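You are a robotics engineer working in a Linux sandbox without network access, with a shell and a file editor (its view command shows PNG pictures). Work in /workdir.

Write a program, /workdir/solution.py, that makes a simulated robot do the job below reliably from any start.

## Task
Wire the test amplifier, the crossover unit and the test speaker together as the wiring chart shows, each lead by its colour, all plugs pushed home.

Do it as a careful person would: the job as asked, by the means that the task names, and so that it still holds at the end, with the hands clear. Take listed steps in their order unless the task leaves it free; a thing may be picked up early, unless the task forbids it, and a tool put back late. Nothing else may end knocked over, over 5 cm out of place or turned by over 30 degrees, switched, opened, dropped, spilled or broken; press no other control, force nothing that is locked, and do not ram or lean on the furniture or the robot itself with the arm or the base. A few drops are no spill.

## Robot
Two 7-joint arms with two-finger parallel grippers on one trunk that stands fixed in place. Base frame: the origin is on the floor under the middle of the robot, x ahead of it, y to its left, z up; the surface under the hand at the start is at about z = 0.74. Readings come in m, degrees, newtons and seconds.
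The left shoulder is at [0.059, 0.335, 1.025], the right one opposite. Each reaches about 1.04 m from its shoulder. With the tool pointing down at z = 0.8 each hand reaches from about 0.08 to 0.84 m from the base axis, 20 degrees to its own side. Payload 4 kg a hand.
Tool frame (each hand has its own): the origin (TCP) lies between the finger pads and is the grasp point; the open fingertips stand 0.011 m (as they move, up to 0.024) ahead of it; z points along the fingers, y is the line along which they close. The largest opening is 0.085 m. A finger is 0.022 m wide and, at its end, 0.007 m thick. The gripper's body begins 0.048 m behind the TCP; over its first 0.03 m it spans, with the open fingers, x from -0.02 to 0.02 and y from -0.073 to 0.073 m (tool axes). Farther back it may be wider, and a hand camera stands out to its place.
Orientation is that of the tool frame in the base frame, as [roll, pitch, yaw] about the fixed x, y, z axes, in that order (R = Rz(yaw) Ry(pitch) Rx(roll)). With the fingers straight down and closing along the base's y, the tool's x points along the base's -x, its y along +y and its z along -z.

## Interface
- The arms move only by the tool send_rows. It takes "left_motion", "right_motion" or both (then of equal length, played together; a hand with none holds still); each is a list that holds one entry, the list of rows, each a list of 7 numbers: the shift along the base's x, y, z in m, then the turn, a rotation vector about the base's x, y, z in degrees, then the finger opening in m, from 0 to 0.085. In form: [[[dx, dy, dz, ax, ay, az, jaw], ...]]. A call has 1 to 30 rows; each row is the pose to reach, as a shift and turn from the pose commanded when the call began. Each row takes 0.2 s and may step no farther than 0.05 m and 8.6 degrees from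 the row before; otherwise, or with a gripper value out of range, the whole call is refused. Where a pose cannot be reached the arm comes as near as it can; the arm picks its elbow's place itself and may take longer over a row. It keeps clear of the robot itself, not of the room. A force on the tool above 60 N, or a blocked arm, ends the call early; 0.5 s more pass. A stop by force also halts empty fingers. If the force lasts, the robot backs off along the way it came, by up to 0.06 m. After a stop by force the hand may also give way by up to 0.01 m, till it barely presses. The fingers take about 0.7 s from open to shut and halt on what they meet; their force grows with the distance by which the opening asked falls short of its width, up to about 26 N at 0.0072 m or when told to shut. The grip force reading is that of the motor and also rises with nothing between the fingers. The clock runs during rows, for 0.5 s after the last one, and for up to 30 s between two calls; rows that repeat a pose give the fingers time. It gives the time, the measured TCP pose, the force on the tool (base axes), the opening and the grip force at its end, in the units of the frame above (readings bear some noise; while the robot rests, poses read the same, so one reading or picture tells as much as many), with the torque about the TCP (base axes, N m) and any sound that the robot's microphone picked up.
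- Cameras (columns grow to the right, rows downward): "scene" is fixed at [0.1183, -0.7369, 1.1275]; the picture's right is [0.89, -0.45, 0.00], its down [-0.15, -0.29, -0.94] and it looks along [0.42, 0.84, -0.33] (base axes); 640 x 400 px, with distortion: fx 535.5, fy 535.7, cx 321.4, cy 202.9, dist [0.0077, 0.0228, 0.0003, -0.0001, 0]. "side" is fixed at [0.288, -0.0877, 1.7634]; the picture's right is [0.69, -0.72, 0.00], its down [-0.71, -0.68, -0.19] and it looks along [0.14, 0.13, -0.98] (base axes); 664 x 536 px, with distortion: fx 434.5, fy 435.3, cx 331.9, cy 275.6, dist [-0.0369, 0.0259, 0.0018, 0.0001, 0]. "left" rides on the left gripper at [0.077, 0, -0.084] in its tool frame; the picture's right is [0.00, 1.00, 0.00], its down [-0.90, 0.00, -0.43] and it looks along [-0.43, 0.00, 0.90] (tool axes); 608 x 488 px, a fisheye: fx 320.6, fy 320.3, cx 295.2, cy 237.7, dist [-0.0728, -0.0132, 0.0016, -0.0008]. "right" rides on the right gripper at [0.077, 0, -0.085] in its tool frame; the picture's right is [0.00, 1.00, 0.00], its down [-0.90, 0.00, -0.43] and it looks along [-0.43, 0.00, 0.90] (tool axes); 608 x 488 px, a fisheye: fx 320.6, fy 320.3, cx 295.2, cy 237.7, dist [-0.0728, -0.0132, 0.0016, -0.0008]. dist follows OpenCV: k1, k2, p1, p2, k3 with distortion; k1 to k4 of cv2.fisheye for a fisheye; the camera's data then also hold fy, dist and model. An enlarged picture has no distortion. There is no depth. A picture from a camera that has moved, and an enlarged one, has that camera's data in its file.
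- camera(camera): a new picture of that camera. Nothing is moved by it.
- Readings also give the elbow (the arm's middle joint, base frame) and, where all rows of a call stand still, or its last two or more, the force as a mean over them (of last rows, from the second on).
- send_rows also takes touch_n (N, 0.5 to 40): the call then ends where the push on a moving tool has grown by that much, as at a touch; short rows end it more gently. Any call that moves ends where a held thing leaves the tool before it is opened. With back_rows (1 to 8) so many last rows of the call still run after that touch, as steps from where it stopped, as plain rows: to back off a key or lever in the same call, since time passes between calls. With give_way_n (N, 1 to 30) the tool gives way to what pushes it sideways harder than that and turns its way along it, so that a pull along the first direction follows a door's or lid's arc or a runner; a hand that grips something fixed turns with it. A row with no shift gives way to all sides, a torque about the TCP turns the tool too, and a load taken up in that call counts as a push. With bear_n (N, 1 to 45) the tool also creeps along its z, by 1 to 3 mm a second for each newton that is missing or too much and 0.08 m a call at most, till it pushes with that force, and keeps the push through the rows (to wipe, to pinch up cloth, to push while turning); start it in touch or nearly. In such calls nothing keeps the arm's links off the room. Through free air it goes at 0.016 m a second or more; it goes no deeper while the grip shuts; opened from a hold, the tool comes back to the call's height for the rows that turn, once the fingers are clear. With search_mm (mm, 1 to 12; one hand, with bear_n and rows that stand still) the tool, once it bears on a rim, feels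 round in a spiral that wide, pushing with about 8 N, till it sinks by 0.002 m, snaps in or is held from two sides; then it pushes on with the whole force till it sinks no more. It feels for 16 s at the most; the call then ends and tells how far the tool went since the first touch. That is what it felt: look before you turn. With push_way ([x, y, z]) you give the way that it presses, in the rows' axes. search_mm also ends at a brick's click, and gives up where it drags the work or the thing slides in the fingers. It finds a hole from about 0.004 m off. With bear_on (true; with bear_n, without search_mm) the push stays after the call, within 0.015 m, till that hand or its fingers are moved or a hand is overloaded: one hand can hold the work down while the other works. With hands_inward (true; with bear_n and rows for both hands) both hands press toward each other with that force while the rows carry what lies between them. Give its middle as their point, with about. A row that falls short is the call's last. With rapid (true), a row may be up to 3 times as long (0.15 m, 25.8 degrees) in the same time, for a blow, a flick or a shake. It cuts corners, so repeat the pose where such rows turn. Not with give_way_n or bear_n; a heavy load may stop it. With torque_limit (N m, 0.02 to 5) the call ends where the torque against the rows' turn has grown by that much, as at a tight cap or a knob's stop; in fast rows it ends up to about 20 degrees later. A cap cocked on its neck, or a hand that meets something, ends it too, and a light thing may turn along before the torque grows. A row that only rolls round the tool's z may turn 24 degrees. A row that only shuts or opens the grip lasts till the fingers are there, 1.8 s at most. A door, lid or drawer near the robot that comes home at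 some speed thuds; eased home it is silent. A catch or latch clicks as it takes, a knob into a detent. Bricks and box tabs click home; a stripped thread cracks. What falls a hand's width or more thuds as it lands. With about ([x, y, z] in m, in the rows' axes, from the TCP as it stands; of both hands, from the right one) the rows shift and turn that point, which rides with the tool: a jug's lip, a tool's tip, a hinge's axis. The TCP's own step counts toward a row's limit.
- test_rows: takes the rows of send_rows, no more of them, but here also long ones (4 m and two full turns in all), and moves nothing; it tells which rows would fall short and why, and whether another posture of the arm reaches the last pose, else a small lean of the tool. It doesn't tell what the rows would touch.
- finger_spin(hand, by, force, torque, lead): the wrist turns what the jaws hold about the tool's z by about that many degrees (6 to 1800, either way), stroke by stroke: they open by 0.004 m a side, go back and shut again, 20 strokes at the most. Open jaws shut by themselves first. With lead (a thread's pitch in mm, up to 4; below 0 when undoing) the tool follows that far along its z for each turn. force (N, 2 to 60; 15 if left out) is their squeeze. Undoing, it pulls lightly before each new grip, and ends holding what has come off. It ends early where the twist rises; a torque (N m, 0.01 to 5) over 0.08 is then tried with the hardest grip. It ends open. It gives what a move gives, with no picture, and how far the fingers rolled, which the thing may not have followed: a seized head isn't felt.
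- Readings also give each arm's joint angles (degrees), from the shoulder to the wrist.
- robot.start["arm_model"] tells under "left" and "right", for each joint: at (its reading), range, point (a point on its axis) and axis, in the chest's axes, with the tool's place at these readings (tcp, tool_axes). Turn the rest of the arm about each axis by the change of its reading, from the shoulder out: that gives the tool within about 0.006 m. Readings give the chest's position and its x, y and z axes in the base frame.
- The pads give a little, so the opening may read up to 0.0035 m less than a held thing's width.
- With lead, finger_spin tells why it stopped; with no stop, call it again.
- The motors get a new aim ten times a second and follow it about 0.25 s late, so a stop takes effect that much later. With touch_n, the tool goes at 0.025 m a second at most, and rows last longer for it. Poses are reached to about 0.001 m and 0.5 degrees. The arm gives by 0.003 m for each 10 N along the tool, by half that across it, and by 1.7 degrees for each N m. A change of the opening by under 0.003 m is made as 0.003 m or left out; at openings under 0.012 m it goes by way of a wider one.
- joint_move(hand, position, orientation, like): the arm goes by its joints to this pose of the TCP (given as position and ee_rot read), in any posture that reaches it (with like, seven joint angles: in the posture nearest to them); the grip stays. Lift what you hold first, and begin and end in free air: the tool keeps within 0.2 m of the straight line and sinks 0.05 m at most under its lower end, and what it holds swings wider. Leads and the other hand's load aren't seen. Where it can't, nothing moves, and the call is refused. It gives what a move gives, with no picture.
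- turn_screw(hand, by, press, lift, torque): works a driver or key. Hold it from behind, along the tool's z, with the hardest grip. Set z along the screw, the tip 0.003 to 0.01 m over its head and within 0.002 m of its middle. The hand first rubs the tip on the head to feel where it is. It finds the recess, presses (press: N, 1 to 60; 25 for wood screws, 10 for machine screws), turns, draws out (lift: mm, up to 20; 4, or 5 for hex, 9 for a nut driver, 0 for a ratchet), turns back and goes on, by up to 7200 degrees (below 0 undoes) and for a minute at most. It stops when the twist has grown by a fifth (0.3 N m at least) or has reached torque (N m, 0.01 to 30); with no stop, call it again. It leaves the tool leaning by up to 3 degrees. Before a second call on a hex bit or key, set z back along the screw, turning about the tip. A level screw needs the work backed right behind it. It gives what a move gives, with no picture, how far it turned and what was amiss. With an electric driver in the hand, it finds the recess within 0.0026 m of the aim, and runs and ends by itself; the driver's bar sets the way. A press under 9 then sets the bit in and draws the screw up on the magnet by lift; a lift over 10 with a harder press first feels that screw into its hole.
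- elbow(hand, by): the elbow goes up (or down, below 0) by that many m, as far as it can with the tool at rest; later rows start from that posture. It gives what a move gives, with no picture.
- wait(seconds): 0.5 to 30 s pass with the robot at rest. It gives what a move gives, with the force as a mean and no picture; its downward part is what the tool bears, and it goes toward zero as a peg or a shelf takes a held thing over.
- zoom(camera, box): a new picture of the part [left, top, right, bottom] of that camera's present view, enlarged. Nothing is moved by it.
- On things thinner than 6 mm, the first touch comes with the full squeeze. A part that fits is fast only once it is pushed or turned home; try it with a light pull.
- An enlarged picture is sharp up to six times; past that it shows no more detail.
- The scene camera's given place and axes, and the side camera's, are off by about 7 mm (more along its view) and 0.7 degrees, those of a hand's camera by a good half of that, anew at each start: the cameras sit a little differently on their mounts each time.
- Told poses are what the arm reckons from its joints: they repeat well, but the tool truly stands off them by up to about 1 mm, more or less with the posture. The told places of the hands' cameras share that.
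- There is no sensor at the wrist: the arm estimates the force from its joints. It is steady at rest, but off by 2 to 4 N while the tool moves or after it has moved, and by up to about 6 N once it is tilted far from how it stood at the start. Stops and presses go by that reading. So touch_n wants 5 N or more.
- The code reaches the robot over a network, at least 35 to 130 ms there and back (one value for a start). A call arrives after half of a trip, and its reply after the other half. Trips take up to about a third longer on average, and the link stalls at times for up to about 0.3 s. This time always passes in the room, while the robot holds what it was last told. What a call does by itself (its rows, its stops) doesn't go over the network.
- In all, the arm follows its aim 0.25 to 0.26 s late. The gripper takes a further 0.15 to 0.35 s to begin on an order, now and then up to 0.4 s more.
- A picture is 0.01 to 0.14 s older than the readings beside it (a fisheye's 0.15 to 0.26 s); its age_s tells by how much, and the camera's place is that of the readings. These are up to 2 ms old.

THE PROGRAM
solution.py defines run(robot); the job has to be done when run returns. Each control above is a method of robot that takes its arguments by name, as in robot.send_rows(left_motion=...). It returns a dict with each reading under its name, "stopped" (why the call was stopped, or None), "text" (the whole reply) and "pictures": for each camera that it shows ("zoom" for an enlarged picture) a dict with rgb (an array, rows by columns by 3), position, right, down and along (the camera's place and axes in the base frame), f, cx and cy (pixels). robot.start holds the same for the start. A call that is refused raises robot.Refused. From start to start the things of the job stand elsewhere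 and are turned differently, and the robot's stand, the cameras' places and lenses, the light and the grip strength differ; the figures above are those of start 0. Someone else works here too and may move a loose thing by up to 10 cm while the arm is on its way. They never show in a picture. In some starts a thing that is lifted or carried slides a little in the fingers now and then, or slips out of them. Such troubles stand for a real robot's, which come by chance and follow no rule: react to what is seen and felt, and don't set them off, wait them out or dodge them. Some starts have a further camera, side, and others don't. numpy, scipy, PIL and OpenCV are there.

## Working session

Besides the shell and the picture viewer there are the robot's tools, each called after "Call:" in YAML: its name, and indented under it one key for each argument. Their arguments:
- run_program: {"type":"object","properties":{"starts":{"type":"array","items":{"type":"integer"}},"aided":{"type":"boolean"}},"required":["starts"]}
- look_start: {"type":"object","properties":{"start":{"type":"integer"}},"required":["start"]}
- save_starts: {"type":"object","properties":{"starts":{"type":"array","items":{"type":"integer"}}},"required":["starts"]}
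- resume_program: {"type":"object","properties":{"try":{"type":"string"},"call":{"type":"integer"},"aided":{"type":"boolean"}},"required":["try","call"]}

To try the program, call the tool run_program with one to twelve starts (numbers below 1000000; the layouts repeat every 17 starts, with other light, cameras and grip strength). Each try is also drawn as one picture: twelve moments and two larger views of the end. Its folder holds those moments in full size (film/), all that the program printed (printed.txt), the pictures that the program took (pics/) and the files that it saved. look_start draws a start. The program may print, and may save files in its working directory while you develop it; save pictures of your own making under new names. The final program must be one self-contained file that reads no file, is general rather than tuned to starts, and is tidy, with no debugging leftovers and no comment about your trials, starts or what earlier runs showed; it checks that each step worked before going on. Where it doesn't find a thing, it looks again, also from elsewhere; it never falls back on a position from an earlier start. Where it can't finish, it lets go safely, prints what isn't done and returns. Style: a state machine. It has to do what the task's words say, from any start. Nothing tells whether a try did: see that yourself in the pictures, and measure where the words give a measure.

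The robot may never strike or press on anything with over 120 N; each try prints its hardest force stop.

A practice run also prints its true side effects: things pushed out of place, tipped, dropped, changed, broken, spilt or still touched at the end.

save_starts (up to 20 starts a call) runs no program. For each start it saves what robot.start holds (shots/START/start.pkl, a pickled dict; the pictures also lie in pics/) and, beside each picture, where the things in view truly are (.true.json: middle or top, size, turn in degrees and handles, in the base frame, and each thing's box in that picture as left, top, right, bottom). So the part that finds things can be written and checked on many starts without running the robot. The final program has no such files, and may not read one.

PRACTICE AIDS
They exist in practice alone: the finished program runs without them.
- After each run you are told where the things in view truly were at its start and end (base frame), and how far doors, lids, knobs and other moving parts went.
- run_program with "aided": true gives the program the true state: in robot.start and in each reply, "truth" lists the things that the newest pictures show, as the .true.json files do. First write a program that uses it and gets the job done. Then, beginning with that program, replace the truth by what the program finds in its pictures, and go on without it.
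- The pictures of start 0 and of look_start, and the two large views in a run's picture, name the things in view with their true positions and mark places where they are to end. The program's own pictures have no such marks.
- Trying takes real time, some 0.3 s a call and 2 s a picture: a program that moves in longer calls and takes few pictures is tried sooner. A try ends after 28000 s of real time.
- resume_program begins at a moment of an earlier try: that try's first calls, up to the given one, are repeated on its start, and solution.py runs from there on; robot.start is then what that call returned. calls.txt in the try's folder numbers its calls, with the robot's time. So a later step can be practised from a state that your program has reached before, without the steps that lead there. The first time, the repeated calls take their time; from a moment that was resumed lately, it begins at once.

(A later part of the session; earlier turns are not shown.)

```bash
cd /workdir && cat src/p5_plan.py
```

```text
# ---------------------------------------------------------------------------------------------------
# Planning
# ---------------------------------------------------------------------------------------------------

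COLOUR_OF = {socket: colour for colour, sockets in CHART.items() for socket in sockets}
GRIP_DEPTH = 0.0205     # of the plug's axis ahead of the tool point

# Where along a plug to grip it, and how wide to open the fingers for that; each with its cost.
GRIP_OFFSETS = {-0.002: 0.0, -0.006: 0.4, 0.001: 0.6, -0.009: 1.0}
OPENINGS = {0.030: 0.0, 0.024: 0.3, 0.020: 1.0}


class Rig:
    """The three units and the plugs that are seated in them."""

    def __init__(self):
        self.units, self.seated = {}, set()

    def unit(self, socket):
        return self.units[socket[0]]

    def place(self, socket):
        return self.unit(socket).socket(socket[1])

    def plug_at_home(self, socket):
        box = self.unit(socket)
        plug = level_plug(COLOUR_OF[socket], self.place(socket) + (PIN_DEPTH - PLUG_TIP) * box.inward, box.yaw)
        return replace(plug, pin_shows=False)

    def open_sockets(self, colour):
        """From left to right."""
        return sorted((s for s in CHART[colour] if s not in self.seated), key=lambda s: -self.place(s)[1])

    def seated_plugs(self, colour=None):
        return [self.plug_at_home(socket) for socket in self.seated if colour in (None, COLOUR_OF[socket])]

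    def middle(self):
        return np.mean([box.middle for box in self.units.values()], axis=0)

    def front(self):
        return min(box.corners()[:, 0].min() for box in self.units.values())

    def blocks(self):
        return [box.corners() for box in self.units.values()] + [b for plug in self.seated_plugs() for b in plug.blocks()]

    def clearance(self, points):
        gaps = [box.distance(points).min() for box in self.units.values()]
        axes = [plug.centre + s * plug.along for plug in self.seated_plugs() for s in np.linspace(-0.03, 0.012, 8)]
        if axes:
            gaps.append(cKDTree(axes).query(points, distance_upper_bound=0.05)[0].min() - PLUG_RADIUS)
        return min(gaps)

    def hand_clearance(self, pose):
        """The least room round the hand as it comes down to this pose."""
        points = np.vstack([skin(corners) for corners in pose.blocks()])
        return min(self.clearance(points + height * UP) for height in (0.0, 0.015, 0.03))


def cord_between(a, b):
    """Roughly where a lead runs with its plugs placed like this."""
    t = np.linspace(0, 1, 60)[:, None]
    for handle in np.arange(0.02, 0.3, 0.01):
        curve = ((1 - t) ** 3 * a.tail + 3 * t * (1 - t) ** 2 * (a.tail - handle * a.along)
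                 + 3 * t ** 2 * (1 - t) * (b.tail - handle * b.along) + t ** 3 * b.tail)
        if np.linalg.norm(np.diff(curve, axis=0), axis=1).sum() > CORD_LENGTH:
            break
    return np.vstack([a.centre, curve, b.centre])


def rank_moves(rig, loose):
    """(cost, plug, socket, the lead's other plug if that is loose) for every loose plug.

    A lead that is begun is finished first. The others come in the order that lays the fewest cords over loose
    plugs. Of a lead's two plugs, the one whose way leads away from the other goes first: the cords are stiff,
    and in a narrow loop one plug would shove the other against the panels.
    """
    moves, firsts = [], {}
    for colour, plugs in loose.items():
        sockets, plugs = rig.open_sockets(colour), sorted(plugs, key=lambda p: -p.centre[1])
        if len(plugs) == 2:
            away = [side * (rig.place(socket)[1] - plug.centre[1] - 0.2 * twin.along[1])
                    for side, socket, plug, twin in zip((1, -1), sockets, plugs, plugs[::-1])]
            firsts[colour] = plugs[int(np.argmax(away))]
            moves += [(min(3 * (max(away) - a), 0.6), plug, socket, twin)
                      for a, plug, socket, twin in zip(away, plugs, sockets, plugs[::-1])]
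        elif plugs:
            socket = min(sockets, key=lambda s: abs(rig.place(s)[1] - plugs[0].centre[1]))
            moves.append((-0.2 if len(sockets) == 1 else 0.7, plugs[0], socket, None))
    covers = {}
    for colour in firsts:
        cord = cord_between(*(rig.plug_at_home(socket) for socket in CHART[colour]))
        for other in firsts:
            gaps = [np.linalg.norm((cord - plug.centre)[:, :2], axis=1).min() for plug in loose[other]]
            covers[colour, other] = sum((0.1 if plug is firsts[other] else 0.06) * np.exp(-(gap / 0.03) ** 2)
                                        for plug, gap in zip(loose[other], gaps))
    orders = {order: sum(covers[pair] for pair in itertools.combinations(order, 2))
              for order in itertools.permutations(firsts)}
    dbg("  order", min(orders, key=orders.get), round(min(orders.values()), 3))  # dev
    return [(cost + (min(c for order, c in orders.items() if order[0] == plug.colour) if twin else 0.0), plug, socket, twin)
            for cost, plug, socket, twin in moves]


@dataclass(frozen=True)
class Hold:
    """A way of gripping a plug to push it home."""
    offset: float           # along the plug
    opening: float
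    aside: float = 0.0

    def pose(self, plug):
        tilt = TILT + pitch_of(plug.along)
        lowest = FINGER_TIP * np.cos(np.radians(tilt)) + FINGER_WIDTH / 2 * abs(np.sin(np.radians(tilt)))
        position = plug.points([self.offset, self.aside, 0]) - GRIP_DEPTH * tool_axes(tilt, plug.yaw)[:, 2]
        position[2] = max(position[2], BENCH_Z + lowest + 0.0004)
        return Pose(position, tilt, plug.yaw, self.opening)


@dataclass(frozen=True, eq=False)
class Tow:
    """Where to grip a lead, and where to draw it so that its plug comes to lie in the open."""
    start: Pose
    back: np.ndarray        # the way along the cord, away from the plug
    end: Pose


class Surroundings:
    """What lies on the bench round a plug and its cord."""

    def __init__(self, bench, plug, rig):
        self.bench, self.plug, self.rig = bench, plug, rig
        self.cord = bench.follow_cord(plug)
        cells = bench.grid[..., :2]
        along, across = np.moveaxis((cells - plug.centre[:2]) @ turn([0, 0, plug.yaw])[:2, :2], -1, 0)
        own = np.abs(across) < np.interp(along, [PLUG_TAIL - 0.001, PLUG_TAIL, PLUG_REAR - 0.003, PLUG_FRONT + 0.002,
                                                 PLUG_FRONT + 0.003, PLUG_TIP + 0.002, PLUG_TIP + 0.003],
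                                         [0, 0.0055, 0.009, 0.009, 0.0045, 0.0045, 0])
        own |= cKDTree(self.cord[:, :2]).query(cells, distance_upper_bound=0.01)[0] < 0.0052
        taken = (bench.gold > 0.6) & ~own
        for colour, layer in bench.colours.items():
            mistakable = colour in (plug.colour, "black", "yellow")
            taken |= (layer > (0.9 if colour == "black" else 0.5)) & ~(own & mistakable)
        self.things = cells[taken]

    def area(self, centre, yaw, rear, front, half_width):
        """Square millimetres of other things in a rectangle."""
        along, across = ((self.things - centre[:2]) @ turn([0, 0, yaw])[:2, :2]).T
        return int(np.sum((along > rear) & (along < front) & (np.abs(across) < half_width)))

    def crowding(self, centre, yaw, opening):
        """Infinite where the fingers would come down on something."""
        if self.area(centre, yaw, -0.009, 0.010, opening / 2 + 0.005) > 6:
            return np.inf
        return (self.area(centre, yaw, -0.014, 0.015, opening / 2 + 0.0105) / 20
                + self.area(centre, yaw, -0.025, 0.015, opening / 2 + 0.017) / 200)

    def pin_covered(self):
        return self.area(self.plug.centre, self.plug.yaw, PLUG_FRONT - 0.003, PLUG_TIP + 0.003, 0.009) > 15

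    def best_hold(self):
        plug = self.plug
        holds = [(cost + extra + 200 * abs(aside) + self.crowding(plug.points([offset, aside, 0]), plug.yaw, opening),
                  Hold(offset, opening, aside))
                 for offset, cost in GRIP_OFFSETS.items() for opening, extra in OPENINGS.items()
                 for aside in (0.0, opening / 2 - 0.009, 0.009 - opening / 2)]
        for cost, hold in sorted(holds, key=lambda h: h[0]):
            if cost < np.inf and abs(plug.yaw) < 115 and self.rig.hand_clearance(hold.pose(plug)) > 0.002:
                dbg("  hold", hold, round(cost, 2))  # dev
                return hold
        return None

    def best_tow(self, avoid):
        """Grip the lead as near to the plug as there is room, but not at the places to `avoid`."""
        plug, bench, cord = self.plug, self.bench, self.cord
        on_cord = bench.at(bench.colours[plug.colour], cord[None])[0] > 0.4
        places = [(plug.centre + s * plug.along, plug.along, s) for s in (-0.002, -0.012, -0.022)]
        places += [(bench.view.on_plane(bench.view.project(cord[k]), (BENCH_Z + CORD_RADIUS) * UP, UP),
                    unit(cord[k - 2] - cord[k + 2]), PLUG_TAIL - 0.005 * k)
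                   for k in range(2, len(cord) - 2) if on_cord[k - 2:k + 3].all()]
        grips = []
        for place, ahead, s in places:
            for opening, askew in itertools.product(OPENINGS, (0,) if s > PLUG_TAIL else (0, -25, 25)):
                yaw = wrap(2 * (yaw_of(ahead) + askew)) / 2
                cost = OPENINGS[opening] - 25 * s + abs(askew) / 20 + self.crowding(place, yaw, opening)
                if cost < np.inf and all(np.linalg.norm((place - p)[:2]) > 0.015 for p in avoid):
                    grips.append((cost, Pose(np.append(place[:2], BENCH_Z + FINGER_TIP + 0.0006), 0.0, yaw, opening), ahead, s))
        for cost, start, ahead, s in sorted(grips, key=lambda g: g[0]):
            if self.rig.hand_clearance(start) > 0.002:
                end = self.tow_end(start, ahead, CORD_LENGTH - PLUG_TAIL + s)
                if end:
                    dbg("  tow", round(cost, 2), round(s, 3), start, end)  # dev
                    return Tow(start, -ahead * [1, 1, 0], end)
        return None

    def tow_end(self, start, ahead, slack):
        """The pose that leaves the plug in the open, within the `slack` of cord to the lead's other end."""
        plug, ends = self.plug, []
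        for distance, way, swing in itertools.product((0.04, 0.06, 0.08, 0.1), range(-105, 106, 15), (0, -20, 20, -45, 45)):
            shift = distance * heading(yaw_of(ahead) + 180 + way)
            centre = start.position + shift + turn([0, 0, swing]) @ (plug.centre - start.position)
            yaw, before = wrap(plug.yaw + swing), self.rig.front() - centre[0]
            taut = any(np.linalg.norm(start.position + shift - twin.tail) > slack - 0.06
                       for twin in self.rig.seated_plugs(plug.colour))
            if not taut and abs(start.yaw + swing) < 100:
                cost = (self.area(centre, yaw, -0.025, 0.035, 0.022) + 0.2 * self.area(centre, yaw, -0.035, 0.045, 0.035)
                        + 600 * distance + 0.3 * abs(swing) + 2 * max(0.0, abs(yaw) - 40)
                        + 8000 * max(0.0, 0.09 - before) + 3000 * max(0.0, before - 0.22))
                ends.append((cost, Pose(start.position + shift, 0.0, start.yaw + swing, 0.0)))
        return next((end for _, end in sorted(ends, key=lambda e: e[0])[:25] if self.rig.hand_clearance(end) > 0.004), None)
```

```bash
cd /workdir && cat src/p6_job.py
```

```text
# ---------------------------------------------------------------------------------------------------
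# The job
# ---------------------------------------------------------------------------------------------------

CARRY_Z = SOCKET_Z + 0.03       # of a plug's axis: over the seated plugs
CLEAR_Z = 0.89                  # of the tool point: over the units
STANDOFF = 0.022                # from pin to panel, where one picture shows both the pin and the hole
OPEN_SPAN = 0.14                # between a lead's plugs, so that one can go forward without the other
LOOK_TILT = -15.0               # the camera then looks nearly straight down, past the fingers
MOST_SETBACKS = 8               # for one socket

# Where the hands look for the units: ahead, outward, height, tilt.
SEARCH_POSES = [(0.46, 0.20, 0.93, 25), (0.42, 0.28, 0.97, 20), (0.52, 0.15, 0.95, 22), (0.38, 0.18, 0.95, 25)]
# Where the cameras look for plugs: before the panels, outward from their middle.
OVERVIEWS = [(0.11, 0.17), (0.20, 0.15), (0.08, 0.28), (0.22, 0.30)]


class Job:
    """The state machine: each state does one step, checks it, and returns the next state."""

    def __init__(self, robot):
        self.hands = [Hand(robot, "left"), Hand(robot, "right")]
        self.rig = Rig()
        self.setbacks = dict.fromkeys(COLOUR_OF, 0)
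        self.doubtful_looks = 0
        self.phantoms, self.bad_grips = [], []
        self.hand = self.socket = self.plug = self.twin = None
        self.top_sight = self.around = self.hold = self.tow = None
        self.held = self.hole = self.sight_line = None

    def run(self):
        state = self.survey
        while state:
            dbg("STATE", state.__name__, self.socket)  # dev
            state = state()

    def setback(self, what, state):
        self.setbacks[self.socket] += 1
        print(f"{COLOUR_OF[self.socket].capitalize()} lead, {' '.join(self.socket)}: {what}.")
        dbg("  SETBACK", what)  # dev
        return state

    def wanted(self):
        return [s for s in COLOUR_OF if s not in self.rig.seated and self.setbacks[s] < MOST_SETBACKS]

    # -- finding things ---------------------------------------------------------------------------

    def survey(self):
        """Find the sockets, and with them how the cameras sit on the hands."""
        for ahead, outward, height, tilt in SEARCH_POSES:
            looks = self.look_for_rings({hand: Pose(np.array([ahead, hand.outward * outward, height]), tilt, 0.0)
                                         for hand in self.hands})
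            units = match_units(np.vstack([view.on_plane(rings, SOCKET_Z * UP, UP) for _, view, rings in looks]))
            if len(units) == len(PANELS):
                break
        else:
            print("The units were not found.")
            return self.finish
        self.rig.units = units
        middle, box = self.rig.middle(), units["crossover"]
        for distance, tilt, yaw in ((0.22, 25, 30), (0.26, 6, 0)):
            poses = {}
            for hand in self.hands:
                way = box.yaw - hand.outward * yaw
                place = middle + hand.outward * 0.17 * box.left - distance * heading(way, tilt - 70)
                poses[hand] = hand.pose_with_camera_at(place, tilt, way)
            looks += self.look_for_rings(poses)
        mounts = {hand.side: hand.mount for hand in self.hands}
        for tolerance in (0.022, 0.008):
            sightings = [(hand.side, view.picture, label_rings(View(view.picture, mounts[hand.side]), rings, units, tolerance))
                         for hand, view, rings in looks]
            units, mounts, miss = adjust(units, sightings, mounts)
        dbg("  adjust", round(miss, 2), [len(s[2]) for s in sightings], [(m * [1e3, 1e3, 1e3, 1, 1, 1]).round(1) for m in mounts.values()], [(u.middle.round(4), round(float(u.yaw), 1)) for u in units.values()])  # dev
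        self.rig.units = units
        for hand in self.hands:
            hand.mount = mounts[hand.side]
        return self.choose

    def look_for_rings(self, poses):
        drive({hand: [pose] for hand, pose in poses.items()}, hold=2)
        views = {hand: hand.look() for hand in poses}
        return [(hand, view, find_rings(view)) for hand, view in views.items()]

    def hiding(self):
        return self.rig.blocks() + [corners for hand in self.hands for corners in hand.aim.blocks()[:-1]]

    def choose(self):
        """Look over the bench and pick the next plug."""
        wanted = self.wanted()
        if not wanted:
            return self.verify
        before, outward = OVERVIEWS[self.doubtful_looks % len(OVERVIEWS)]
        places = {hand: self.rig.middle() + [-before, hand.outward * outward, 0.27] for hand in self.hands}
        drive({hand: [hand.pose_with_camera_at(place, LOOK_TILT)] for hand, place in places.items()}, hold=2)
        maps = [BenchMap(hand.look(), place, (0.22, 0.33), self.hiding()) for hand, place in places.items()]
        loose = {}
        for colour in CHART:
            if self.rig.open_sockets(colour):
                plugs = [replace(plug, quality=plug.quality - 0.15 * sum(overlap(plug, p) for p in self.phantoms))
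                         for bench in maps for plug in bench.plugs(colour)]
                loose[colour] = distinct(plugs)[:len(self.rig.open_sockets(colour))]
        moves = [(cost + 0.15 * self.setbacks[socket] + 3 * max(0.0, 0.8 - plug.quality), plug, socket, twin)
                 for cost, plug, socket, twin in rank_moves(self.rig, loose) if socket in wanted]
        for cost, plug, socket, _ in moves: dbg("  move", round(cost, 3), plug.colour, plug.centre.round(3), round(plug.yaw), round(plug.quality, 2), socket)  # dev
        if moves:
            _, self.plug, self.socket, self.twin = min(moves, key=lambda move: move[0])
            if self.plug.quality > 0.75 - 0.1 * self.doubtful_looks:
                return self.inspect
        self.doubtful_looks += 1
        if self.doubtful_looks % len(OVERVIEWS):
            return self.choose
        for self.socket in wanted:
            self.setbacks[self.socket] += 2
            self.setback("the plug is not found", None)
        return self.verify

    def take_turn(self, places, yaw=0.0):
        """Choose the hand for work at these places; returns the path that takes the other one out of its way."""
        sideways = [place[1] for place in places]
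        lean = np.mean(sideways) + 0.004 * (yaw - np.clip(yaw, -35, 35))
        if abs(lean) < 0.1 and self.setbacks[self.socket] % 4 == 3:
            lean = -lean
        self.hand, idle = self.hands if lean > 0 else self.hands[::-1]
        outward = max(0.3, 0.35 + max(idle.outward * y for y in sideways))
        return {idle: [Pose(np.array([0.42, idle.outward * outward, 1.0]), 0.0, 0.0)]}

    def inspect(self):
        """Look at the plug from straight above and see where the fingers can go."""
        plug = self.plug
        paths = self.take_turn([plug.centre, self.rig.place(self.socket)], plug.yaw)
        hand, middle = self.hand, plug.centre - 0.045 * plug.along
        drive({hand: [hand.pose_with_camera_at(plug.centre - 0.01 * plug.along + 0.25 * UP, LOOK_TILT)], **paths}, hold=2)
        view = hand.zoom(middle + block((-0.11, 0.11), (-0.11, 0.11), (0,)))
        bench = BenchMap(view, middle, (0.14, 0.14), self.hiding())
        self.top_sight = Sight(view, plug.colour)
        guesses = [plug] + [p for p in bench.plug_guesses(plug.colour) if np.linalg.norm(p.centre - plug.centre) < 0.02]
        seen = max((fit_plug([self.top_sight], guess, [0.003, 0.003, 0.001, 6, 1, 1]) for guess in guesses),
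                   key=lambda p: p.quality)
        dbg("  top", seen.centre.round(4), round(seen.yaw, 1), round(pitch_of(seen.along), 1), round(seen.quality, 2))  # dev
        well_seen = seen.quality > 0.6
        self.plug = seen if well_seen else plug
        self.around = Surroundings(bench, self.plug, self.rig)
        dev_map(self.around)  # dev
        self.hold = self.around.best_hold() if well_seen else None
        if self.hold and all(np.linalg.norm((seen.centre - p)[:2]) > 0.004 for p in self.bad_grips):
            return self.grasp
        hidden = self.rig.clearance(plug.centre[None] + (SOCKET_Z - BENCH_Z - PLUG_RADIUS) * UP) < 0.025
        if not well_seen and not hidden and seen.quality < 0.4:
            self.phantoms.append(plug)
            return self.setback("the plug is not where it was seen", self.choose)
        self.tow = self.around.best_tow(self.bad_grips)
        return self.setback("there is no room for the fingers", self.draw_out if self.tow else self.choose)

    # -- handling a plug --------------------------------------------------------------------------

    def go_over(self, pose):
        hover = pose.shifted(0.04 * UP)
        return self.hand.go(hover.shifted(max(0.0, CLEAR_Z - hover.position[2]) * UP), hover, hold=2)

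    def go_down(self, pose):
        """True unless the fingers meet something on the way."""
        self.hand.go(pose.shifted(0.02 * UP))
        self.hand.go(pose, step=0.005, touch_n=8)
        return np.linalg.norm(self.hand.position - pose.position) < 0.002

    def draw_out(self):
        """Take the lead where there is room and draw its plug into the open."""
        hand, tow = self.hand, self.tow
        self.bad_grips.append(tow.start.position)
        if not self.go_over(tow.start) or not self.go_down(tow.start):
            return self.withdraw
        hand.go(replace(hand.aim, opening=0.0), pressing=True)
        if 0.0012 < hand.width < 0.0165:
            self.bad_grips.pop()
            lift = 0.006 * UP
            hand.go(hand.aim.shifted(lift + 0.02 * tow.back), tow.end.shifted(lift), step=0.005, touch_n=9)
            hand.go(hand.aim.shifted((tow.end.position[2] + 0.001 - hand.aim.position[2]) * UP), step=0.005)
        return self.withdraw

    def grasp(self):
        """Check the plug's place from just above it, go down round it and shut the fingers."""
        hand = self.hand
        if not self.go_over(self.hold.pose(self.plug)):
            self.bad_grips.append(self.plug.centre)
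            return self.setback("the hand did not get over the plug", self.withdraw)
        sight = Sight(hand.zoom(self.plug.points(block((-0.035, 0.045), (-0.02, 0.02), (0,)))), self.plug.colour)
        plug = best_fit([self.top_sight, sight], level_plug(self.plug.colour, self.plug.centre, self.plug.yaw),
                        [0.002, 0.002, 0.003, 3, 5, 15], [np.zeros(6), [0, 0, 0.004, 0, 0, 20]])
        dbg("  hover", plug.centre.round(4), round(plug.yaw, 1), round(pitch_of(plug.along), 1), round(plug.roll), round(plug.quality, 2))  # dev
        if plug.quality < 0.3:
            return self.setback("the plug has moved", self.withdraw)
        if plug.centre[2] < BENCH_Z + PLUG_RADIUS + 0.0012 and abs(pitch_of(plug.along)) < 2.5:
            plug = replace(level_plug(plug.colour, [*plug.centre[:2], BENCH_Z + PLUG_RADIUS], plug.yaw), roll=plug.roll)
        self.plug = plug
        if self.close_on_plug():
            return self.carry
        self.bad_grips.append(plug.centre)
        return self.withdraw

    def close_on_plug(self):
        """Go down and grip; self.held is then the plug in the tool's frame."""
        hand = self.hand
        if not self.go_down(self.hold.pose(self.plug)):
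            return self.setback("the fingers met something", False)
        hand.go(replace(hand.aim, opening=0.0), pressing=True)
        if not self.gripping():
            return self.setback("the fingers did not close on the plug", False)
        held = self.plug.relative_to(hand.position, hand.axes)
        along, left = unit(held.along * [1, 0, 1]), np.array([0.0, 1.0, 0.0])
        self.held = replace(held, centre=held.centre * [1, 0, 1], axes=np.array([along, left, np.cross(along, left)]).T)
        return True

    def gripping(self):
        return 0.0105 < self.hand.width < 0.0165

    def pose_for(self, tip, yaw):
        """The hand's pose that puts the held plug's tip there, level and pointing that way."""
        aim = self.hand.aim
        along = aim.axes @ self.held.along
        tilt, yaw = float(np.clip(aim.tilt - pitch_of(along), 9, 30)), aim.yaw + wrap(yaw - yaw_of(along))
        return Pose(tip - tool_axes(tilt, yaw) @ self.held.tip, tilt, yaw, 0.0)

    def held_tip(self):
        return self.hand.position + self.hand.axes @ self.held.tip

    def put_down(self):
        """Lay the held plug down again about where it lay before."""
        hand = self.hand
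        tip = np.array([min(self.plug.tip[0], self.rig.front() - 0.06), self.plug.tip[1], BENCH_Z + PLUG_RADIUS])
        pose = self.pose_for(tip, np.clip(self.plug.yaw, -40, 40))
        raised = hand.aim.shifted(max(0.0, CARRY_Z - self.held_tip()[2]) * UP - 0.02 * heading(hand.aim.yaw))
        hand.go(raised, pose.shifted((CARRY_Z - tip[2]) * UP), pose.shifted(0.02 * UP), step=0.02)
        hand.go(pose, step=0.005, touch_n=6)
        return self.withdraw

    def let_go(self):
        """Open the fingers a little and go straight up."""
        hand = self.hand
        if hand.aim.opening == 0:
            hand.go(replace(hand.aim, opening=0.024), pressing=True)
        clear = hand.aim.shifted(0.03 * UP - 0.03 * np.tan(np.radians(hand.aim.tilt) / 2) * heading(hand.aim.yaw))
        hand.go(clear, clear.shifted(max(0.0, CLEAR_Z - clear.position[2]) * UP), step=0.025)
        self.held = None

    def withdraw(self):
        self.let_go()
        return self.choose

    def carry(self):
        """Lift the plug over the others and bring it before its socket."""
        hand, box, place = self.hand, self.rig.unit(self.socket), self.rig.place(self.socket)
        start = hand.aim.shifted(0.002 * UP)
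        slid_out = start.shifted(-0.035 * heading(self.plug.yaw))
        if self.around.pin_covered() and self.rig.hand_clearance(slid_out) > 0.002:
            start = slid_out
        tip = start.position + start.axes @ self.held.tip
        back = np.array([min(0.0, self.rig.front() - 0.04 - tip[0]), 0.0, 0.0])
        path = [start, start.shifted(back + 0.01 * UP), start.shifted(back + (CARRY_Z - tip[2]) * UP)]
        gate = place - 0.045 * box.inward + (CARRY_Z - SOCKET_Z) * UP
        if self.twin:
            side = np.sign(self.plug.centre[1] - self.twin.centre[1])
            wide = side * max(side * gate[1], side * self.twin.centre[1] + OPEN_SPAN)
            path += [self.pose_for(np.array([x, wide, CARRY_Z]), box.yaw)
                     for x in (tip[0] + back[0], min(gate[0], self.rig.front() - 0.04))]
        path += [self.pose_for(gate, box.yaw), self.pose_for(place - STANDOFF * box.inward, box.yaw)]
        arrived = hand.go(*path, step=0.02, hold=2)
        if not self.gripping():
            return self.setback("the plug slipped out of the fingers", self.withdraw)
        if not arrived:
            return self.setback("the hand did not get to the socket", self.put_down)
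        return self.take_aim

    def take_aim(self):
        """Measure the plug in the fingers and the hole in one picture, and square the plug up to the panel."""
        hand, box, place = self.hand, self.rig.unit(self.socket), self.rig.place(self.socket)
        for _ in range(4):
            expected = self.held.carried(hand.position, hand.axes)
            view = hand.zoom(np.vstack([expected.tail - 0.01 * UP, place + 0.014 * UP]))
            plug = self.measure_held(Sight(view, expected.colour), expected)
            if plug is None:
                return self.setback("the plug is not seen in the fingers", self.put_down)
            self.held = plug.relative_to(hand.position, hand.axes)
            hole, contrast = hole_centre(view, place, box.left, 0.005)
            dbg("  hole", ((hole - place) * 1e3).round(2), round(contrast, 2))  # dev
            pose = self.pose_for(place - STANDOFF * box.inward, box.yaw)
            if abs(pitch_of(pose.axes @ self.held.along)) > 5:
                return self.setback("the plug has turned in the fingers", self.put_down)
            if abs(pose.tilt - hand.aim.tilt) < 3 and np.linalg.norm(pose.position - hand.aim.position) < 0.005:
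                if contrast < 0.25:
                    return self.setback("the hole is not seen", self.put_down)
                self.sight_line = (hole - view.origin) / ((hole - view.origin) @ box.inward)
                self.hole = hole + 0.5 * (place[2] - hole[2]) / self.sight_line[2] * self.sight_line
                return self.enter
            hand.go(pose, step=0.01, hold=2)
            if not self.gripping():
                return self.setback("the plug slipped out of the fingers", self.withdraw)
        return self.setback("the plug does not keep still in the fingers", self.put_down)

    def measure_held(self, sight, expected):
        plug = fit_plug([sight], expected, [0.0015, 0.001, 0.0006, 2, 1, 10])
        dbg("  held", (expected.axes.T @ (plug.centre - expected.centre) * 1e3).round(2), round(plug.yaw - expected.yaw, 1), round(pitch_of(plug.along), 1), round(plug.roll), round(plug.quality, 2))  # dev
        if plug.quality < 0.7:
            slid = best_fit([sight], expected, [0.006, 0.001, 0.002, 2, 12, 10],
                            [[along, 0, 0, 0, pitch, 0] for along in np.arange(-0.009, 0.01, 0.003) for pitch in (0, -12, 12, -25, 25)])
            dbg("  slid", (expected.axes.T @ (slid.centre - expected.centre) * 1e3).round(2), round(slid.yaw - expected.yaw, 1), round(pitch_of(slid.along), 1), round(slid.roll), round(slid.quality, 2))  # dev
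            if slid.quality > plug.quality + 0.08:
                plug = slid
        return plug if plug.quality > 0.35 else None

    def depth(self):
        """Of the held plug's tip behind the panel."""
        return (self.held_tip() - self.hole) @ self.rig.unit(self.socket).inward

    def line_up(self):
        """Bring the pin just before the hole, making up for what the arm falls short by."""
        hand, box = self.hand, self.rig.unit(self.socket)
        tip = self.hole - 0.003 * box.inward
        hand.go(self.pose_for(tip, box.yaw), step=0.006, hold=1)
        for _ in range(2):
            miss = tip - self.held_tip()
            miss -= (miss @ box.inward) * box.inward
            dbg("  miss", (miss * 1e3).round(2))  # dev
            if np.linalg.norm(miss) < 0.0006:
                break
            hand.go(hand.aim.shifted(0.5 * miss), hold=1)

    def enter(self):
        """Put the pin into the hole. Where it lands on the rim, the touch tells how far off the panel really is."""
        hand, box = self.hand, self.rig.unit(self.socket)
        for attempt in range(4):
            self.line_up()
            if attempt < 2:
                hand.go(hand.aim.shifted(0.012 * box.inward), step=0.002, hold=1, pressing=True)
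            else:
                hand.go(hand.aim, hold=4, pressing=True, bear_n=10, search_mm=3 * (attempt - 1), push_way=box.inward.tolist())
                hand.go(self.pose_for(self.held_tip() + 0.004 * box.inward, box.yaw), step=0.002, hold=1, pressing=True)
            dbg("  depth", round(self.depth() * 1e3, 2))  # dev
            if not self.gripping():
                return self.setback("the plug slipped out of the fingers", self.release)
            if self.depth() > 0.004:
                return self.push
            self.hole = self.hole + self.sight_line * np.clip(self.depth(), -0.004, 0.003)
        hand.go(self.pose_for(self.hole - STANDOFF * box.inward, box.yaw), step=0.006, hold=2)
        return self.setback("the pin did not go in", self.put_down if self.setbacks[self.socket] % 2 else self.take_aim)

    def push(self):
        """Push until the plug snaps home."""
        hand, box = self.hand, self.rig.unit(self.socket)
        snapped = "snap" in hand.sounds
        for beyond in (0.008, 0.013, 0.018):
            if snapped or hand.force @ box.inward < -32:
                break
            advance = PIN_DEPTH + beyond - self.depth() - (hand.aim.position - hand.position) @ box.inward
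            relief = 0.0001 * (hand.force - (hand.force @ box.inward) * box.inward)
            hand.go(hand.aim.shifted(advance * box.inward + relief), step=0.003, hold=1, pressing=True)
            snapped = "snap" in hand.sounds
            dbg("  depth", round(self.depth() * 1e3, 2))  # dev
        hand.go(replace(hand.aim, position=hand.position - 0.0003 * box.inward), step=0.006, pressing=True)
        dbg("  final", snapped, round(self.depth() * 1e3, 2), ((self.held_tip() - self.hole) * 1e3).round(2), ((self.held_tip() - self.rig.place(self.socket)) * 1e3).round(2))  # dev
        if not snapped:
            return self.setback("no snap was heard", self.release)
        farther = np.clip((self.held_tip() - self.rig.place(self.socket)) @ box.inward - PIN_DEPTH, -0.002, 0.002)
        for other in self.rig.units.values():
            other.middle = other.middle + (0.5 if other is box else 0.25) * farther * other.inward
        self.rig.seated.add(self.socket)
        self.doubtful_looks, self.phantoms, self.bad_grips = 0, [], []
        return self.withdraw

    def release(self):
        """Let go of a plug that may or may not be in its socket, and go and see."""
        self.rig.seated.add(self.socket)
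        self.let_go()
        return self.verify

    # -- checking ---------------------------------------------------------------------------------

    def verify(self):
        """Look at every seated plug: it has to be there, and right up against the panel."""
        for name, box in self.rig.units.items():
            sockets = [s for s in COLOUR_OF if s[0] == name and s in self.rig.seated]
            if not sockets:
                continue
            self.socket, homes = sockets[0], [self.rig.plug_at_home(socket) for socket in sockets]
            middle = np.mean([home.centre for home in homes], axis=0)
            paths = self.take_turn([middle])
            drive({self.hand: [self.hand.pose_with_camera_at(middle + [-0.08, 0, 0.22], LOOK_TILT)], **paths}, hold=2)
            view = self.hand.zoom(np.vstack([home.points(block((-0.05, 0.03), (-0.02, 0.02), (0,))) for home in homes]))
            for self.socket, home in zip(sockets, homes):
                self.plug = best_fit([Sight(view, home.colour)], home, [0.006, 0.001, 0.001, 2, 2, 1],
                                     [[-out, 0, 0, 0, 0, 0] for out in (0.0, 0.004, 0.008, 0.012)])
                out = (home.centre - self.plug.centre) @ box.inward
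                contrast = hole_centre(view, self.rig.place(self.socket), box.left, 0.002)[1]
                dbg("  verify", self.socket, round(out * 1e3, 1), round(self.plug.quality, 2), round(contrast, 2))  # dev
                if self.plug.quality < 0.4 and contrast > 0.3:
                    self.rig.seated.remove(self.socket)
                    self.setback("the socket is empty", None)
                elif self.plug.quality >= 0.4 and out > 0.0025:
                    if self.setbacks[self.socket] < MOST_SETBACKS:
                        return self.setback("the plug stands out", self.reseat)
                    self.rig.seated.remove(self.socket)
        return self.choose if self.wanted() else self.finish

    def reseat(self):
        """Grip a plug that is only part way in, to push it home."""
        self.hold, self.hole = Hold(-0.005, 0.026), self.rig.place(self.socket)
        pose = self.hold.pose(self.plug)
        drive(self.take_turn([pose.position]))
        return self.push if self.go_over(pose) and self.close_on_plug() else self.release

    def finish(self):
        """Raise both hands clear of the work and tell what is left."""
        drive({hand: [Pose(np.array([0.42, hand.outward * 0.3, 1.02]), 0.0, 0.0)] for hand in self.hands})
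        for socket, colour in COLOUR_OF.items():
            if socket not in self.rig.seated:
                print(f"Not done: the {colour} plug is not home in {' '.join(socket)}.")
        if len(self.rig.seated) == len(COLOUR_OF):
            print("All ten plugs are home.")
        return None


def run(robot):
    Job(robot).run()
def dev_map(a, n=[0]):  # dev
    b = a.bench; im = b.view.sample(b.view.rgb, b.grid)[..., ::-1].copy(); im[~b.seen] //= 2  # dev
    k = np.round((a.things - b.corner) / b.cell).astype(int); im2 = im.copy(); im2[k[:, 1], k[:, 0]] = (255, 0, 255)  # dev
    for p in np.round((np.vstack([a.cord, a.plug.tip, a.plug.centre])[:, :2] - b.corner) / b.cell).astype(int): cv2.circle(im2, (int(p[0]), int(p[1])), 1, (255, 255, 255), -1)  # dev
    n[0] += 1; cv2.imwrite("map%02d.png" % n[0], np.hstack([np.rot90(im[::-1]), np.rot90(im2[::-1])])); dbg("  map", n[0])  # dev
```

```bash
cd /workdir && grep -v "   go " runs/010_start5/log.txt | sed -n 165,420p | cut -c1-190
```

```text
STATE withdraw ('crossover', 'COM')
STATE choose ('crossover', 'COM')
  order ('black', 'red') 0.0
  move 0.391 red [0.494 0.216 0.747] -13 0.96 ('amplifier', 'PLUS')
  move 0.002 red [0.483 0.17  0.747] -13 0.96 ('crossover', 'IN+')
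  move 0.6 black [ 0.452 -0.031  0.747] 74 0.99 ('amplifier', 'MINUS')
  move 0.0 black [ 0.465 -0.039  0.747] 78 0.97 ('crossover', 'IN-')
  move 0.1 green [ 0.464 -0.093  0.747] 74 0.99 ('crossover', 'COM')
STATE inspect ('crossover', 'IN-')
  top [ 0.4651 -0.0382  0.7463] 78.0 -0.1 1.0
  map 8
  SETBACK there is no room for the fingers
STATE choose ('crossover', 'IN-')
  order ('black', 'red') 0.0
  move 0.388 red [0.494 0.216 0.747] -13 0.96 ('amplifier', 'PLUS')
  move 0.002 red [0.483 0.169 0.747] -13 0.95 ('crossover', 'IN+')
  move 0.6 black [ 0.452 -0.031  0.747] 74 0.99 ('amplifier', 'MINUS')
  move 0.15 black [ 0.465 -0.04   0.747] 78 0.94 ('crossover', 'IN-')
  move 0.1 green [ 0.465 -0.093  0.747] 74 0.99 ('crossover', 'COM')
STATE inspect ('crossover', 'IN+')
  top [0.4841 0.1701 0.7465] -12.6 -0.6 0.97
  map 9
  hold Hold(offset=-0.002, opening=0.03, aside=0.0) 0.22
STATE grasp ('crossover', 'IN+')
  hover [0.4842 0.1701 0.7467] -12.6 -0.2 -3 0.97
STATE carry ('crossover', 'IN+')
STATE take_aim ('crossover', 'IN+')
  held [-0.22 -1.31 -1.01] 0.1 0.5 -5 0.87
  hole [ 0.   -0.03 -0.58] 0.79
STATE enter ('crossover', 'IN+')
  miss [-0.    0.15  0.1 ]
  depth 6.08
STATE push ('crossover', 'IN+')
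  depth 17.81
  final True 17.82 [17.82  0.05 -0.07] [17.26 -0.   -0.36]
STATE withdraw ('crossover', 'IN+')
STATE choose ('crossover', 'IN+')
  order ('black',) 0
  move -0.2 red [0.496 0.214 0.747] 53 0.96 ('amplifier', 'PLUS')
  move 0.6 black [ 0.452 -0.031  0.747] 74 0.99 ('amplifier', 'MINUS')
  move 0.15 black [ 0.465 -0.039  0.747] 78 0.97 ('crossover', 'IN-')
  move 0.1 green [ 0.464 -0.093  0.747] 74 0.99 ('crossover', 'COM')
STATE inspect ('amplifier', 'PLUS')
  top [0.4967 0.2153 0.7464] 52.7 -0.7 0.98
  map 10
  hold Hold(offset=-0.002, opening=0.03, aside=0.0) 0.0
STATE grasp ('amplifier', 'PLUS')
  hover [0.4968 0.2153 0.7471] 52.7 -1.1 -2 0.94
STATE carry ('amplifier', 'PLUS')
STATE take_aim ('amplifier', 'PLUS')
  held [ 1.47 -1.06 -0.74] 0.3 0.6 -3 0.89
  hole [-0.05  0.57 -0.25] 0.69
STATE enter ('amplifier', 'PLUS')
  miss [ 0.03 -0.37 -0.33]
  depth 6.28
STATE push ('amplifier', 'PLUS')
  depth 18.04
  final True 17.93 [17.86  1.53 -0.41] [17.58  2.08 -0.53]
STATE withdraw ('amplifier', 'PLUS')
STATE choose ('amplifier', 'PLUS')
  order ('black',) 0
  move 0.6 black [ 0.452 -0.032  0.747] 74 0.99 ('amplifier', 'MINUS')
  move 0.15 black [ 0.465 -0.039  0.747] 78 0.96 ('crossover', 'IN-')
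  move 0.1 green [ 0.464 -0.094  0.747] 74 0.99 ('crossover', 'COM')
STATE inspect ('crossover', 'COM')
  top [ 0.4651 -0.092   0.7466] 74.5 -0.8 0.96
  map 11
  SETBACK there is no room for the fingers
STATE choose ('crossover', 'COM')
  order ('black',) 0
  move 0.6 black [ 0.452 -0.031  0.747] 74 0.99 ('amplifier', 'MINUS')
  move 0.15 black [ 0.464 -0.039  0.747] 78 0.97 ('crossover', 'IN-')
  move 0.25 green [ 0.464 -0.093  0.747] 74 0.99 ('crossover', 'COM')
STATE inspect ('crossover', 'IN-')
  top [ 0.4651 -0.0385  0.7465] 77.9 -0.6 0.99
  map 12
  SETBACK there is no room for the fingers
STATE choose ('crossover', 'IN-')
  order ('black',) 0
  move 0.6 black [ 0.452 -0.031  0.747] 74 0.99 ('amplifier', 'MINUS')
  move 0.3 black [ 0.465 -0.039  0.747] 78 0.96 ('crossover', 'IN-')
  move 0.25 green [ 0.465 -0.093  0.747] 74 0.99 ('crossover', 'COM')
STATE inspect ('crossover', 'COM')
  top [ 0.4659 -0.0919  0.7466] 74.3 -0.6 0.98
  map 13
  SETBACK there is no room for the fingers
STATE choose ('crossover', 'COM')
  order ('black',) 0
  move 0.6 black [ 0.452 -0.031  0.747] 74 0.99 ('amplifier', 'MINUS')
  move 0.3 black [ 0.465 -0.04   0.747] 78 0.97 ('crossover', 'IN-')
  move 0.4 green [ 0.465 -0.092  0.747] 74 0.99 ('crossover', 'COM')
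STATE inspect ('crossover', 'IN-')
  top [ 0.4649 -0.0387  0.7464] 77.9 -0.6 0.99
  map 14
  SETBACK there is no room for the fingers
STATE choose ('crossover', 'IN-')
  order ('black',) 0
  move 0.6 black [ 0.452 -0.031  0.747] 74 0.99 ('amplifier', 'MINUS')
  move 0.45 black [ 0.465 -0.04   0.747] 78 0.98 ('crossover', 'IN-')
  move 0.4 green [ 0.464 -0.093  0.747] 74 0.99 ('crossover', 'COM')
STATE inspect ('crossover', 'COM')
  top [ 0.4653 -0.0924  0.7466] 74.5 -0.7 0.97
  map 15
  tow 5.22 -0.04 Pose(position=array([ 0.45394472, -0.13100365,  0.7649    ]), tilt=0.0, yaw=-82.47756208471924, opening=0.024) Pose(position=array([ 0.37584783, -0.14834941,  0.7649    ]), 
  SETBACK there is no room for the fingers
STATE draw_out ('crossover', 'COM')
STATE withdraw ('crossover', 'COM')
STATE choose ('crossover', 'COM')
  order ('black',) 0
  move 0.6 black [ 0.364 -0.056  0.747] 94 0.87 ('amplifier', 'MINUS')
  move 0.45 black [ 0.35  -0.06   0.747] 94 0.99 ('crossover', 'IN-')
  move 0.55 green [ 0.38  -0.11   0.747] 95 0.99 ('crossover', 'COM')
STATE inspect ('crossover', 'IN-')
  top [ 0.3485 -0.058   0.7464] 92.0 -0.8 1.0
  map 16
  tow 3.08 -0.11 Pose(position=array([ 0.35273362, -0.16948123,  0.7649    ]), tilt=0.0, yaw=89.99323244825598, opening=0.024) Pose(position=array([ 0.36308182, -0.20811949,  0.7649    ]), t
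  SETBACK there is no room for the fingers
STATE draw_out ('crossover', 'IN-')
STATE withdraw ('crossover', 'IN-')
STATE choose ('crossover', 'IN-')
  order ('black',) 0
  move 0.491 black [ 0.38  -0.07   0.747] 94 0.91 ('amplifier', 'MINUS')
  move 0.6 black [ 0.364 -0.095  0.747] 77 0.98 ('crossover', 'IN-')
  move 0.55 green [ 0.396 -0.125  0.747] 90 0.99 ('crossover', 'COM')
STATE inspect ('amplifier', 'MINUS')
  top [ 0.3794 -0.069   0.7465] 94.7 -0.4 1.0
  map 17
  SETBACK there is no room for the fingers
STATE choose ('amplifier', 'MINUS')
  order ('black',) 0
  move 0.643 black [ 0.38  -0.069  0.747] 94 0.9 ('amplifier', 'MINUS')
  move 0.6 black [ 0.364 -0.094  0.747] 77 0.98 ('crossover', 'IN-')
  move 0.55 green [ 0.396 -0.125  0.747] 90 0.99 ('crossover', 'COM')
STATE inspect ('crossover', 'COM')
  top [ 0.3964 -0.1236  0.7469] 90.9 -0.8 0.96
  map 18
  tow 11.32 -0.135 Pose(position=array([ 0.38580432, -0.25975206,  0.7649    ]), tilt=0.0, yaw=53.8601077994025, opening=0.02) Pose(position=array([ 0.42571357, -0.25705923,  0.7649    ]), t
  SETBACK there is no room for the fingers
STATE draw_out ('crossover', 'COM')
STATE withdraw ('crossover', 'COM')
STATE choose ('crossover', 'COM')
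  order ('black',) 0
  move 0.548 black [ 0.38  -0.081  0.747] 118 1.0 ('amplifier', 'MINUS')
  move 0.6 black [ 0.362 -0.094  0.747] 99 1.0 ('crossover', 'IN-')
  move 0.7 green [ 0.422 -0.131  0.747] 108 0.99 ('crossover', 'COM')
STATE inspect ('amplifier', 'MINUS')
  top [ 0.3795 -0.0799  0.7463] 117.1 -1.3 0.99
  map 19
  tow 5.1 -0.022 Pose(position=array([ 0.38953243, -0.09946215,  0.7649    ]), tilt=0.0, yaw=-62.89162202745956, opening=0.02) Pose(position=array([ 0.42513828, -0.08123515,  0.7649    ]), t
  SETBACK there is no room for the fingers
STATE draw_out ('amplifier', 'MINUS')
STATE withdraw ('amplifier', 'MINUS')
STATE choose ('amplifier', 'MINUS')
  order ('black',) 0
  move 0.82 black [ 0.422 -0.062  0.747] 97 1.0 ('amplifier', 'MINUS')
  move 0.6 black [ 0.36  -0.093  0.747] 102 0.99 ('crossover', 'IN-')
  move 0.7 green [ 0.444 -0.129  0.747] 83 0.98 ('crossover', 'COM')
STATE inspect ('crossover', 'IN-')
  top [ 0.3591 -0.0926  0.7465] 100.2 -0.4 0.99
  map 20
  hold Hold(offset=-0.002, opening=0.03, aside=0.0) 0.0
STATE grasp ('crossover', 'IN-')
  hover [ 0.3596 -0.0925  0.748 ] 100.5 0.1 -7 0.72
STATE carry ('crossover', 'IN-')
STATE take_aim ('crossover', 'IN-')
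  held [ 2.6  -1.32  0.11] 0.3 0.9 0 0.8
  hole [-0.    0.07 -0.52] 0.68
STATE enter ('crossover', 'IN-')
  miss [-0.    0.1   0.49]
  depth 8.44
STATE push ('crossover', 'IN-')
  depth 16.73
  final True 16.71 [16.71  0.    0.34] [16.2   0.06  0.08]
STATE withdraw ('crossover', 'IN-')
STATE choose ('crossover', 'IN-')
  order () 0
  move 0.1 black [ 0.422 -0.021  0.747] 141 0.99 ('amplifier', 'MINUS')
  move 0.7 green [ 0.496 -0.069  0.747] 75 0.98 ('crossover', 'COM')
STATE inspect ('amplifier', 'MINUS')
  top [ 0.4213 -0.0203  0.7468] 141.9 -1.5 0.9
  map 21
  tow 0.05 -0.002 Pose(position=array([ 0.42283862, -0.02157789,  0.7649    ]), tilt=0.0, yaw=-38.121840758340255, opening=0.03) Pose(position=array([ 0.39084208, -0.04558251,  0.7649    ]),
  SETBACK there is no room for the fingers
STATE draw_out ('amplifier', 'MINUS')
STATE withdraw ('amplifier', 'MINUS')
STATE choose ('amplifier', 'MINUS')
  order () 0
  move 0.25 black [ 0.392 -0.037  0.747] 139 0.99 ('amplifier', 'MINUS')
  move 0.7 green [ 0.508 -0.078  0.747] 66 0.95 ('crossover', 'COM')
STATE inspect ('amplifier', 'MINUS')
  top [ 0.3915 -0.0366  0.7468] 140.2 -1.8 0.93
  map 22
  tow 0.05 -0.002 Pose(position=array([ 0.39307555, -0.03784383,  0.7649    ]), tilt=0.0, yaw=-39.79990146593394, opening=0.03) Pose(position=array([ 0.36747121, -0.06857522,  0.7649    ]), 
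  SETBACK there is no room for the fingers
STATE draw_out ('amplifier', 'MINUS')
STATE withdraw ('amplifier', 'MINUS')
STATE choose ('amplifier', 'MINUS')
  order () 0
  move 0.4 black [ 0.366 -0.058  0.747] 142 1.0 ('amplifier', 'MINUS')
  move 0.7 green [ 0.507 -0.078  0.747] 66 0.96 ('crossover', 'COM')
STATE inspect ('amplifier', 'MINUS')
  top [ 0.3654 -0.0573  0.7466] 142.5 -1.6 0.95
  map 23
  tow 0.05 -0.002 Pose(position=array([ 0.36702464, -0.05855206,  0.7649    ]), tilt=0.0, yaw=-37.522260522611646, opening=0.03) Pose(position=array([ 0.37223028, -0.09821188,  0.7649    ]),
  SETBACK there is no room for the fingers
STATE draw_out ('amplifier', 'MINUS')
STATE withdraw ('amplifier', 'MINUS')
STATE choose ('amplifier', 'MINUS')
  order () 0
  move 0.55 black [ 0.366 -0.086  0.747] 145 1.0 ('amplifier', 'MINUS')
  move 0.7 green [ 0.507 -0.079  0.747] 66 0.96 ('crossover', 'COM')
STATE inspect ('amplifier', 'MINUS')
  top [ 0.3651 -0.0855  0.7466] 145.4 -2.0 0.97
  map 24
  tow 0.05 -0.002 Pose(position=array([ 0.36673865, -0.08667977,  0.7649    ]), tilt=0.0, yaw=-34.58186706716316, opening=0.03) Pose(position=array([ 0.37397187, -0.12602034,  0.7649    ]), 
  SETBACK there is no room for the fingers
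STATE draw_out ('amplifier', 'MINUS')
STATE withdraw ('amplifier', 'MINUS')
STATE choose ('amplifier', 'MINUS')
  order () 0
  move 0.7 black [ 0.364 -0.111  0.747] 147 1.0 ('amplifier', 'MINUS')
  move 0.7 green [ 0.507 -0.079  0.747] 66 0.94 ('crossover', 'COM')
STATE inspect ('amplifier', 'MINUS')
  top [ 0.3629 -0.111   0.7466] 147.7 -0.8 1.0
  map 25
  tow 0.05 -0.002 Pose(position=array([ 0.36462193, -0.11209649,  0.7649    ]), tilt=0.0, yaw=-32.256767458000326, opening=0.03) Pose(position=array([ 0.37344522, -0.15111122,  0.7649    ]),
  SETBACK there is no room for the fingers
STATE draw_out ('amplifier', 'MINUS')
STATE withdraw ('amplifier', 'MINUS')
STATE choose ('amplifier', 'MINUS')
  order () 0
  move 0.85 black [ 0.36  -0.144  0.747] 155 1.0 ('amplifier', 'MINUS')
  move 0.7 green [ 0.505 -0.081  0.747] 66 0.9 ('crossover', 'COM')
STATE inspect ('crossover', 'COM')
  top [ 0.5059 -0.0797  0.7463] 66.0 -1.0 0.89
  map 26
  hold Hold(offset=-0.002, opening=0.03, aside=0.0) 0.42
STATE grasp ('crossover', 'COM')
  hover [ 0.5064 -0.0798  0.747 ] 66.6 -1.4 -6 0.63
STATE carry ('crossover', 'COM')
STATE take_aim ('crossover', 'COM')
  held [ 2.23 -0.87 -0.1 ] -0.5 -0.4 -7 0.67
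  slid [ 3.49 -0.84 -1.41] -0.5 0.7 -11 0.76
  hole [-0.    0.05  0.44] 0.81
STATE enter ('crossover', 'COM')
  miss [ 0.   -0.52  0.35]
  miss [ 0.   -0.62  0.15]
  depth 6.7
STATE push ('crossover', 'COM')
  depth 14.67
  depth 19.61
  final True 19.61 [19.61 -0.59 -1.1 ] [20.05 -0.52 -0.88]
STATE withdraw ('crossover', 'COM')
STATE choose ('crossover', 'COM')
  order () 0
  move 0.85 black [ 0.55  -0.063  0.747] 67 0.99 ('amplifier', 'MINUS')
```

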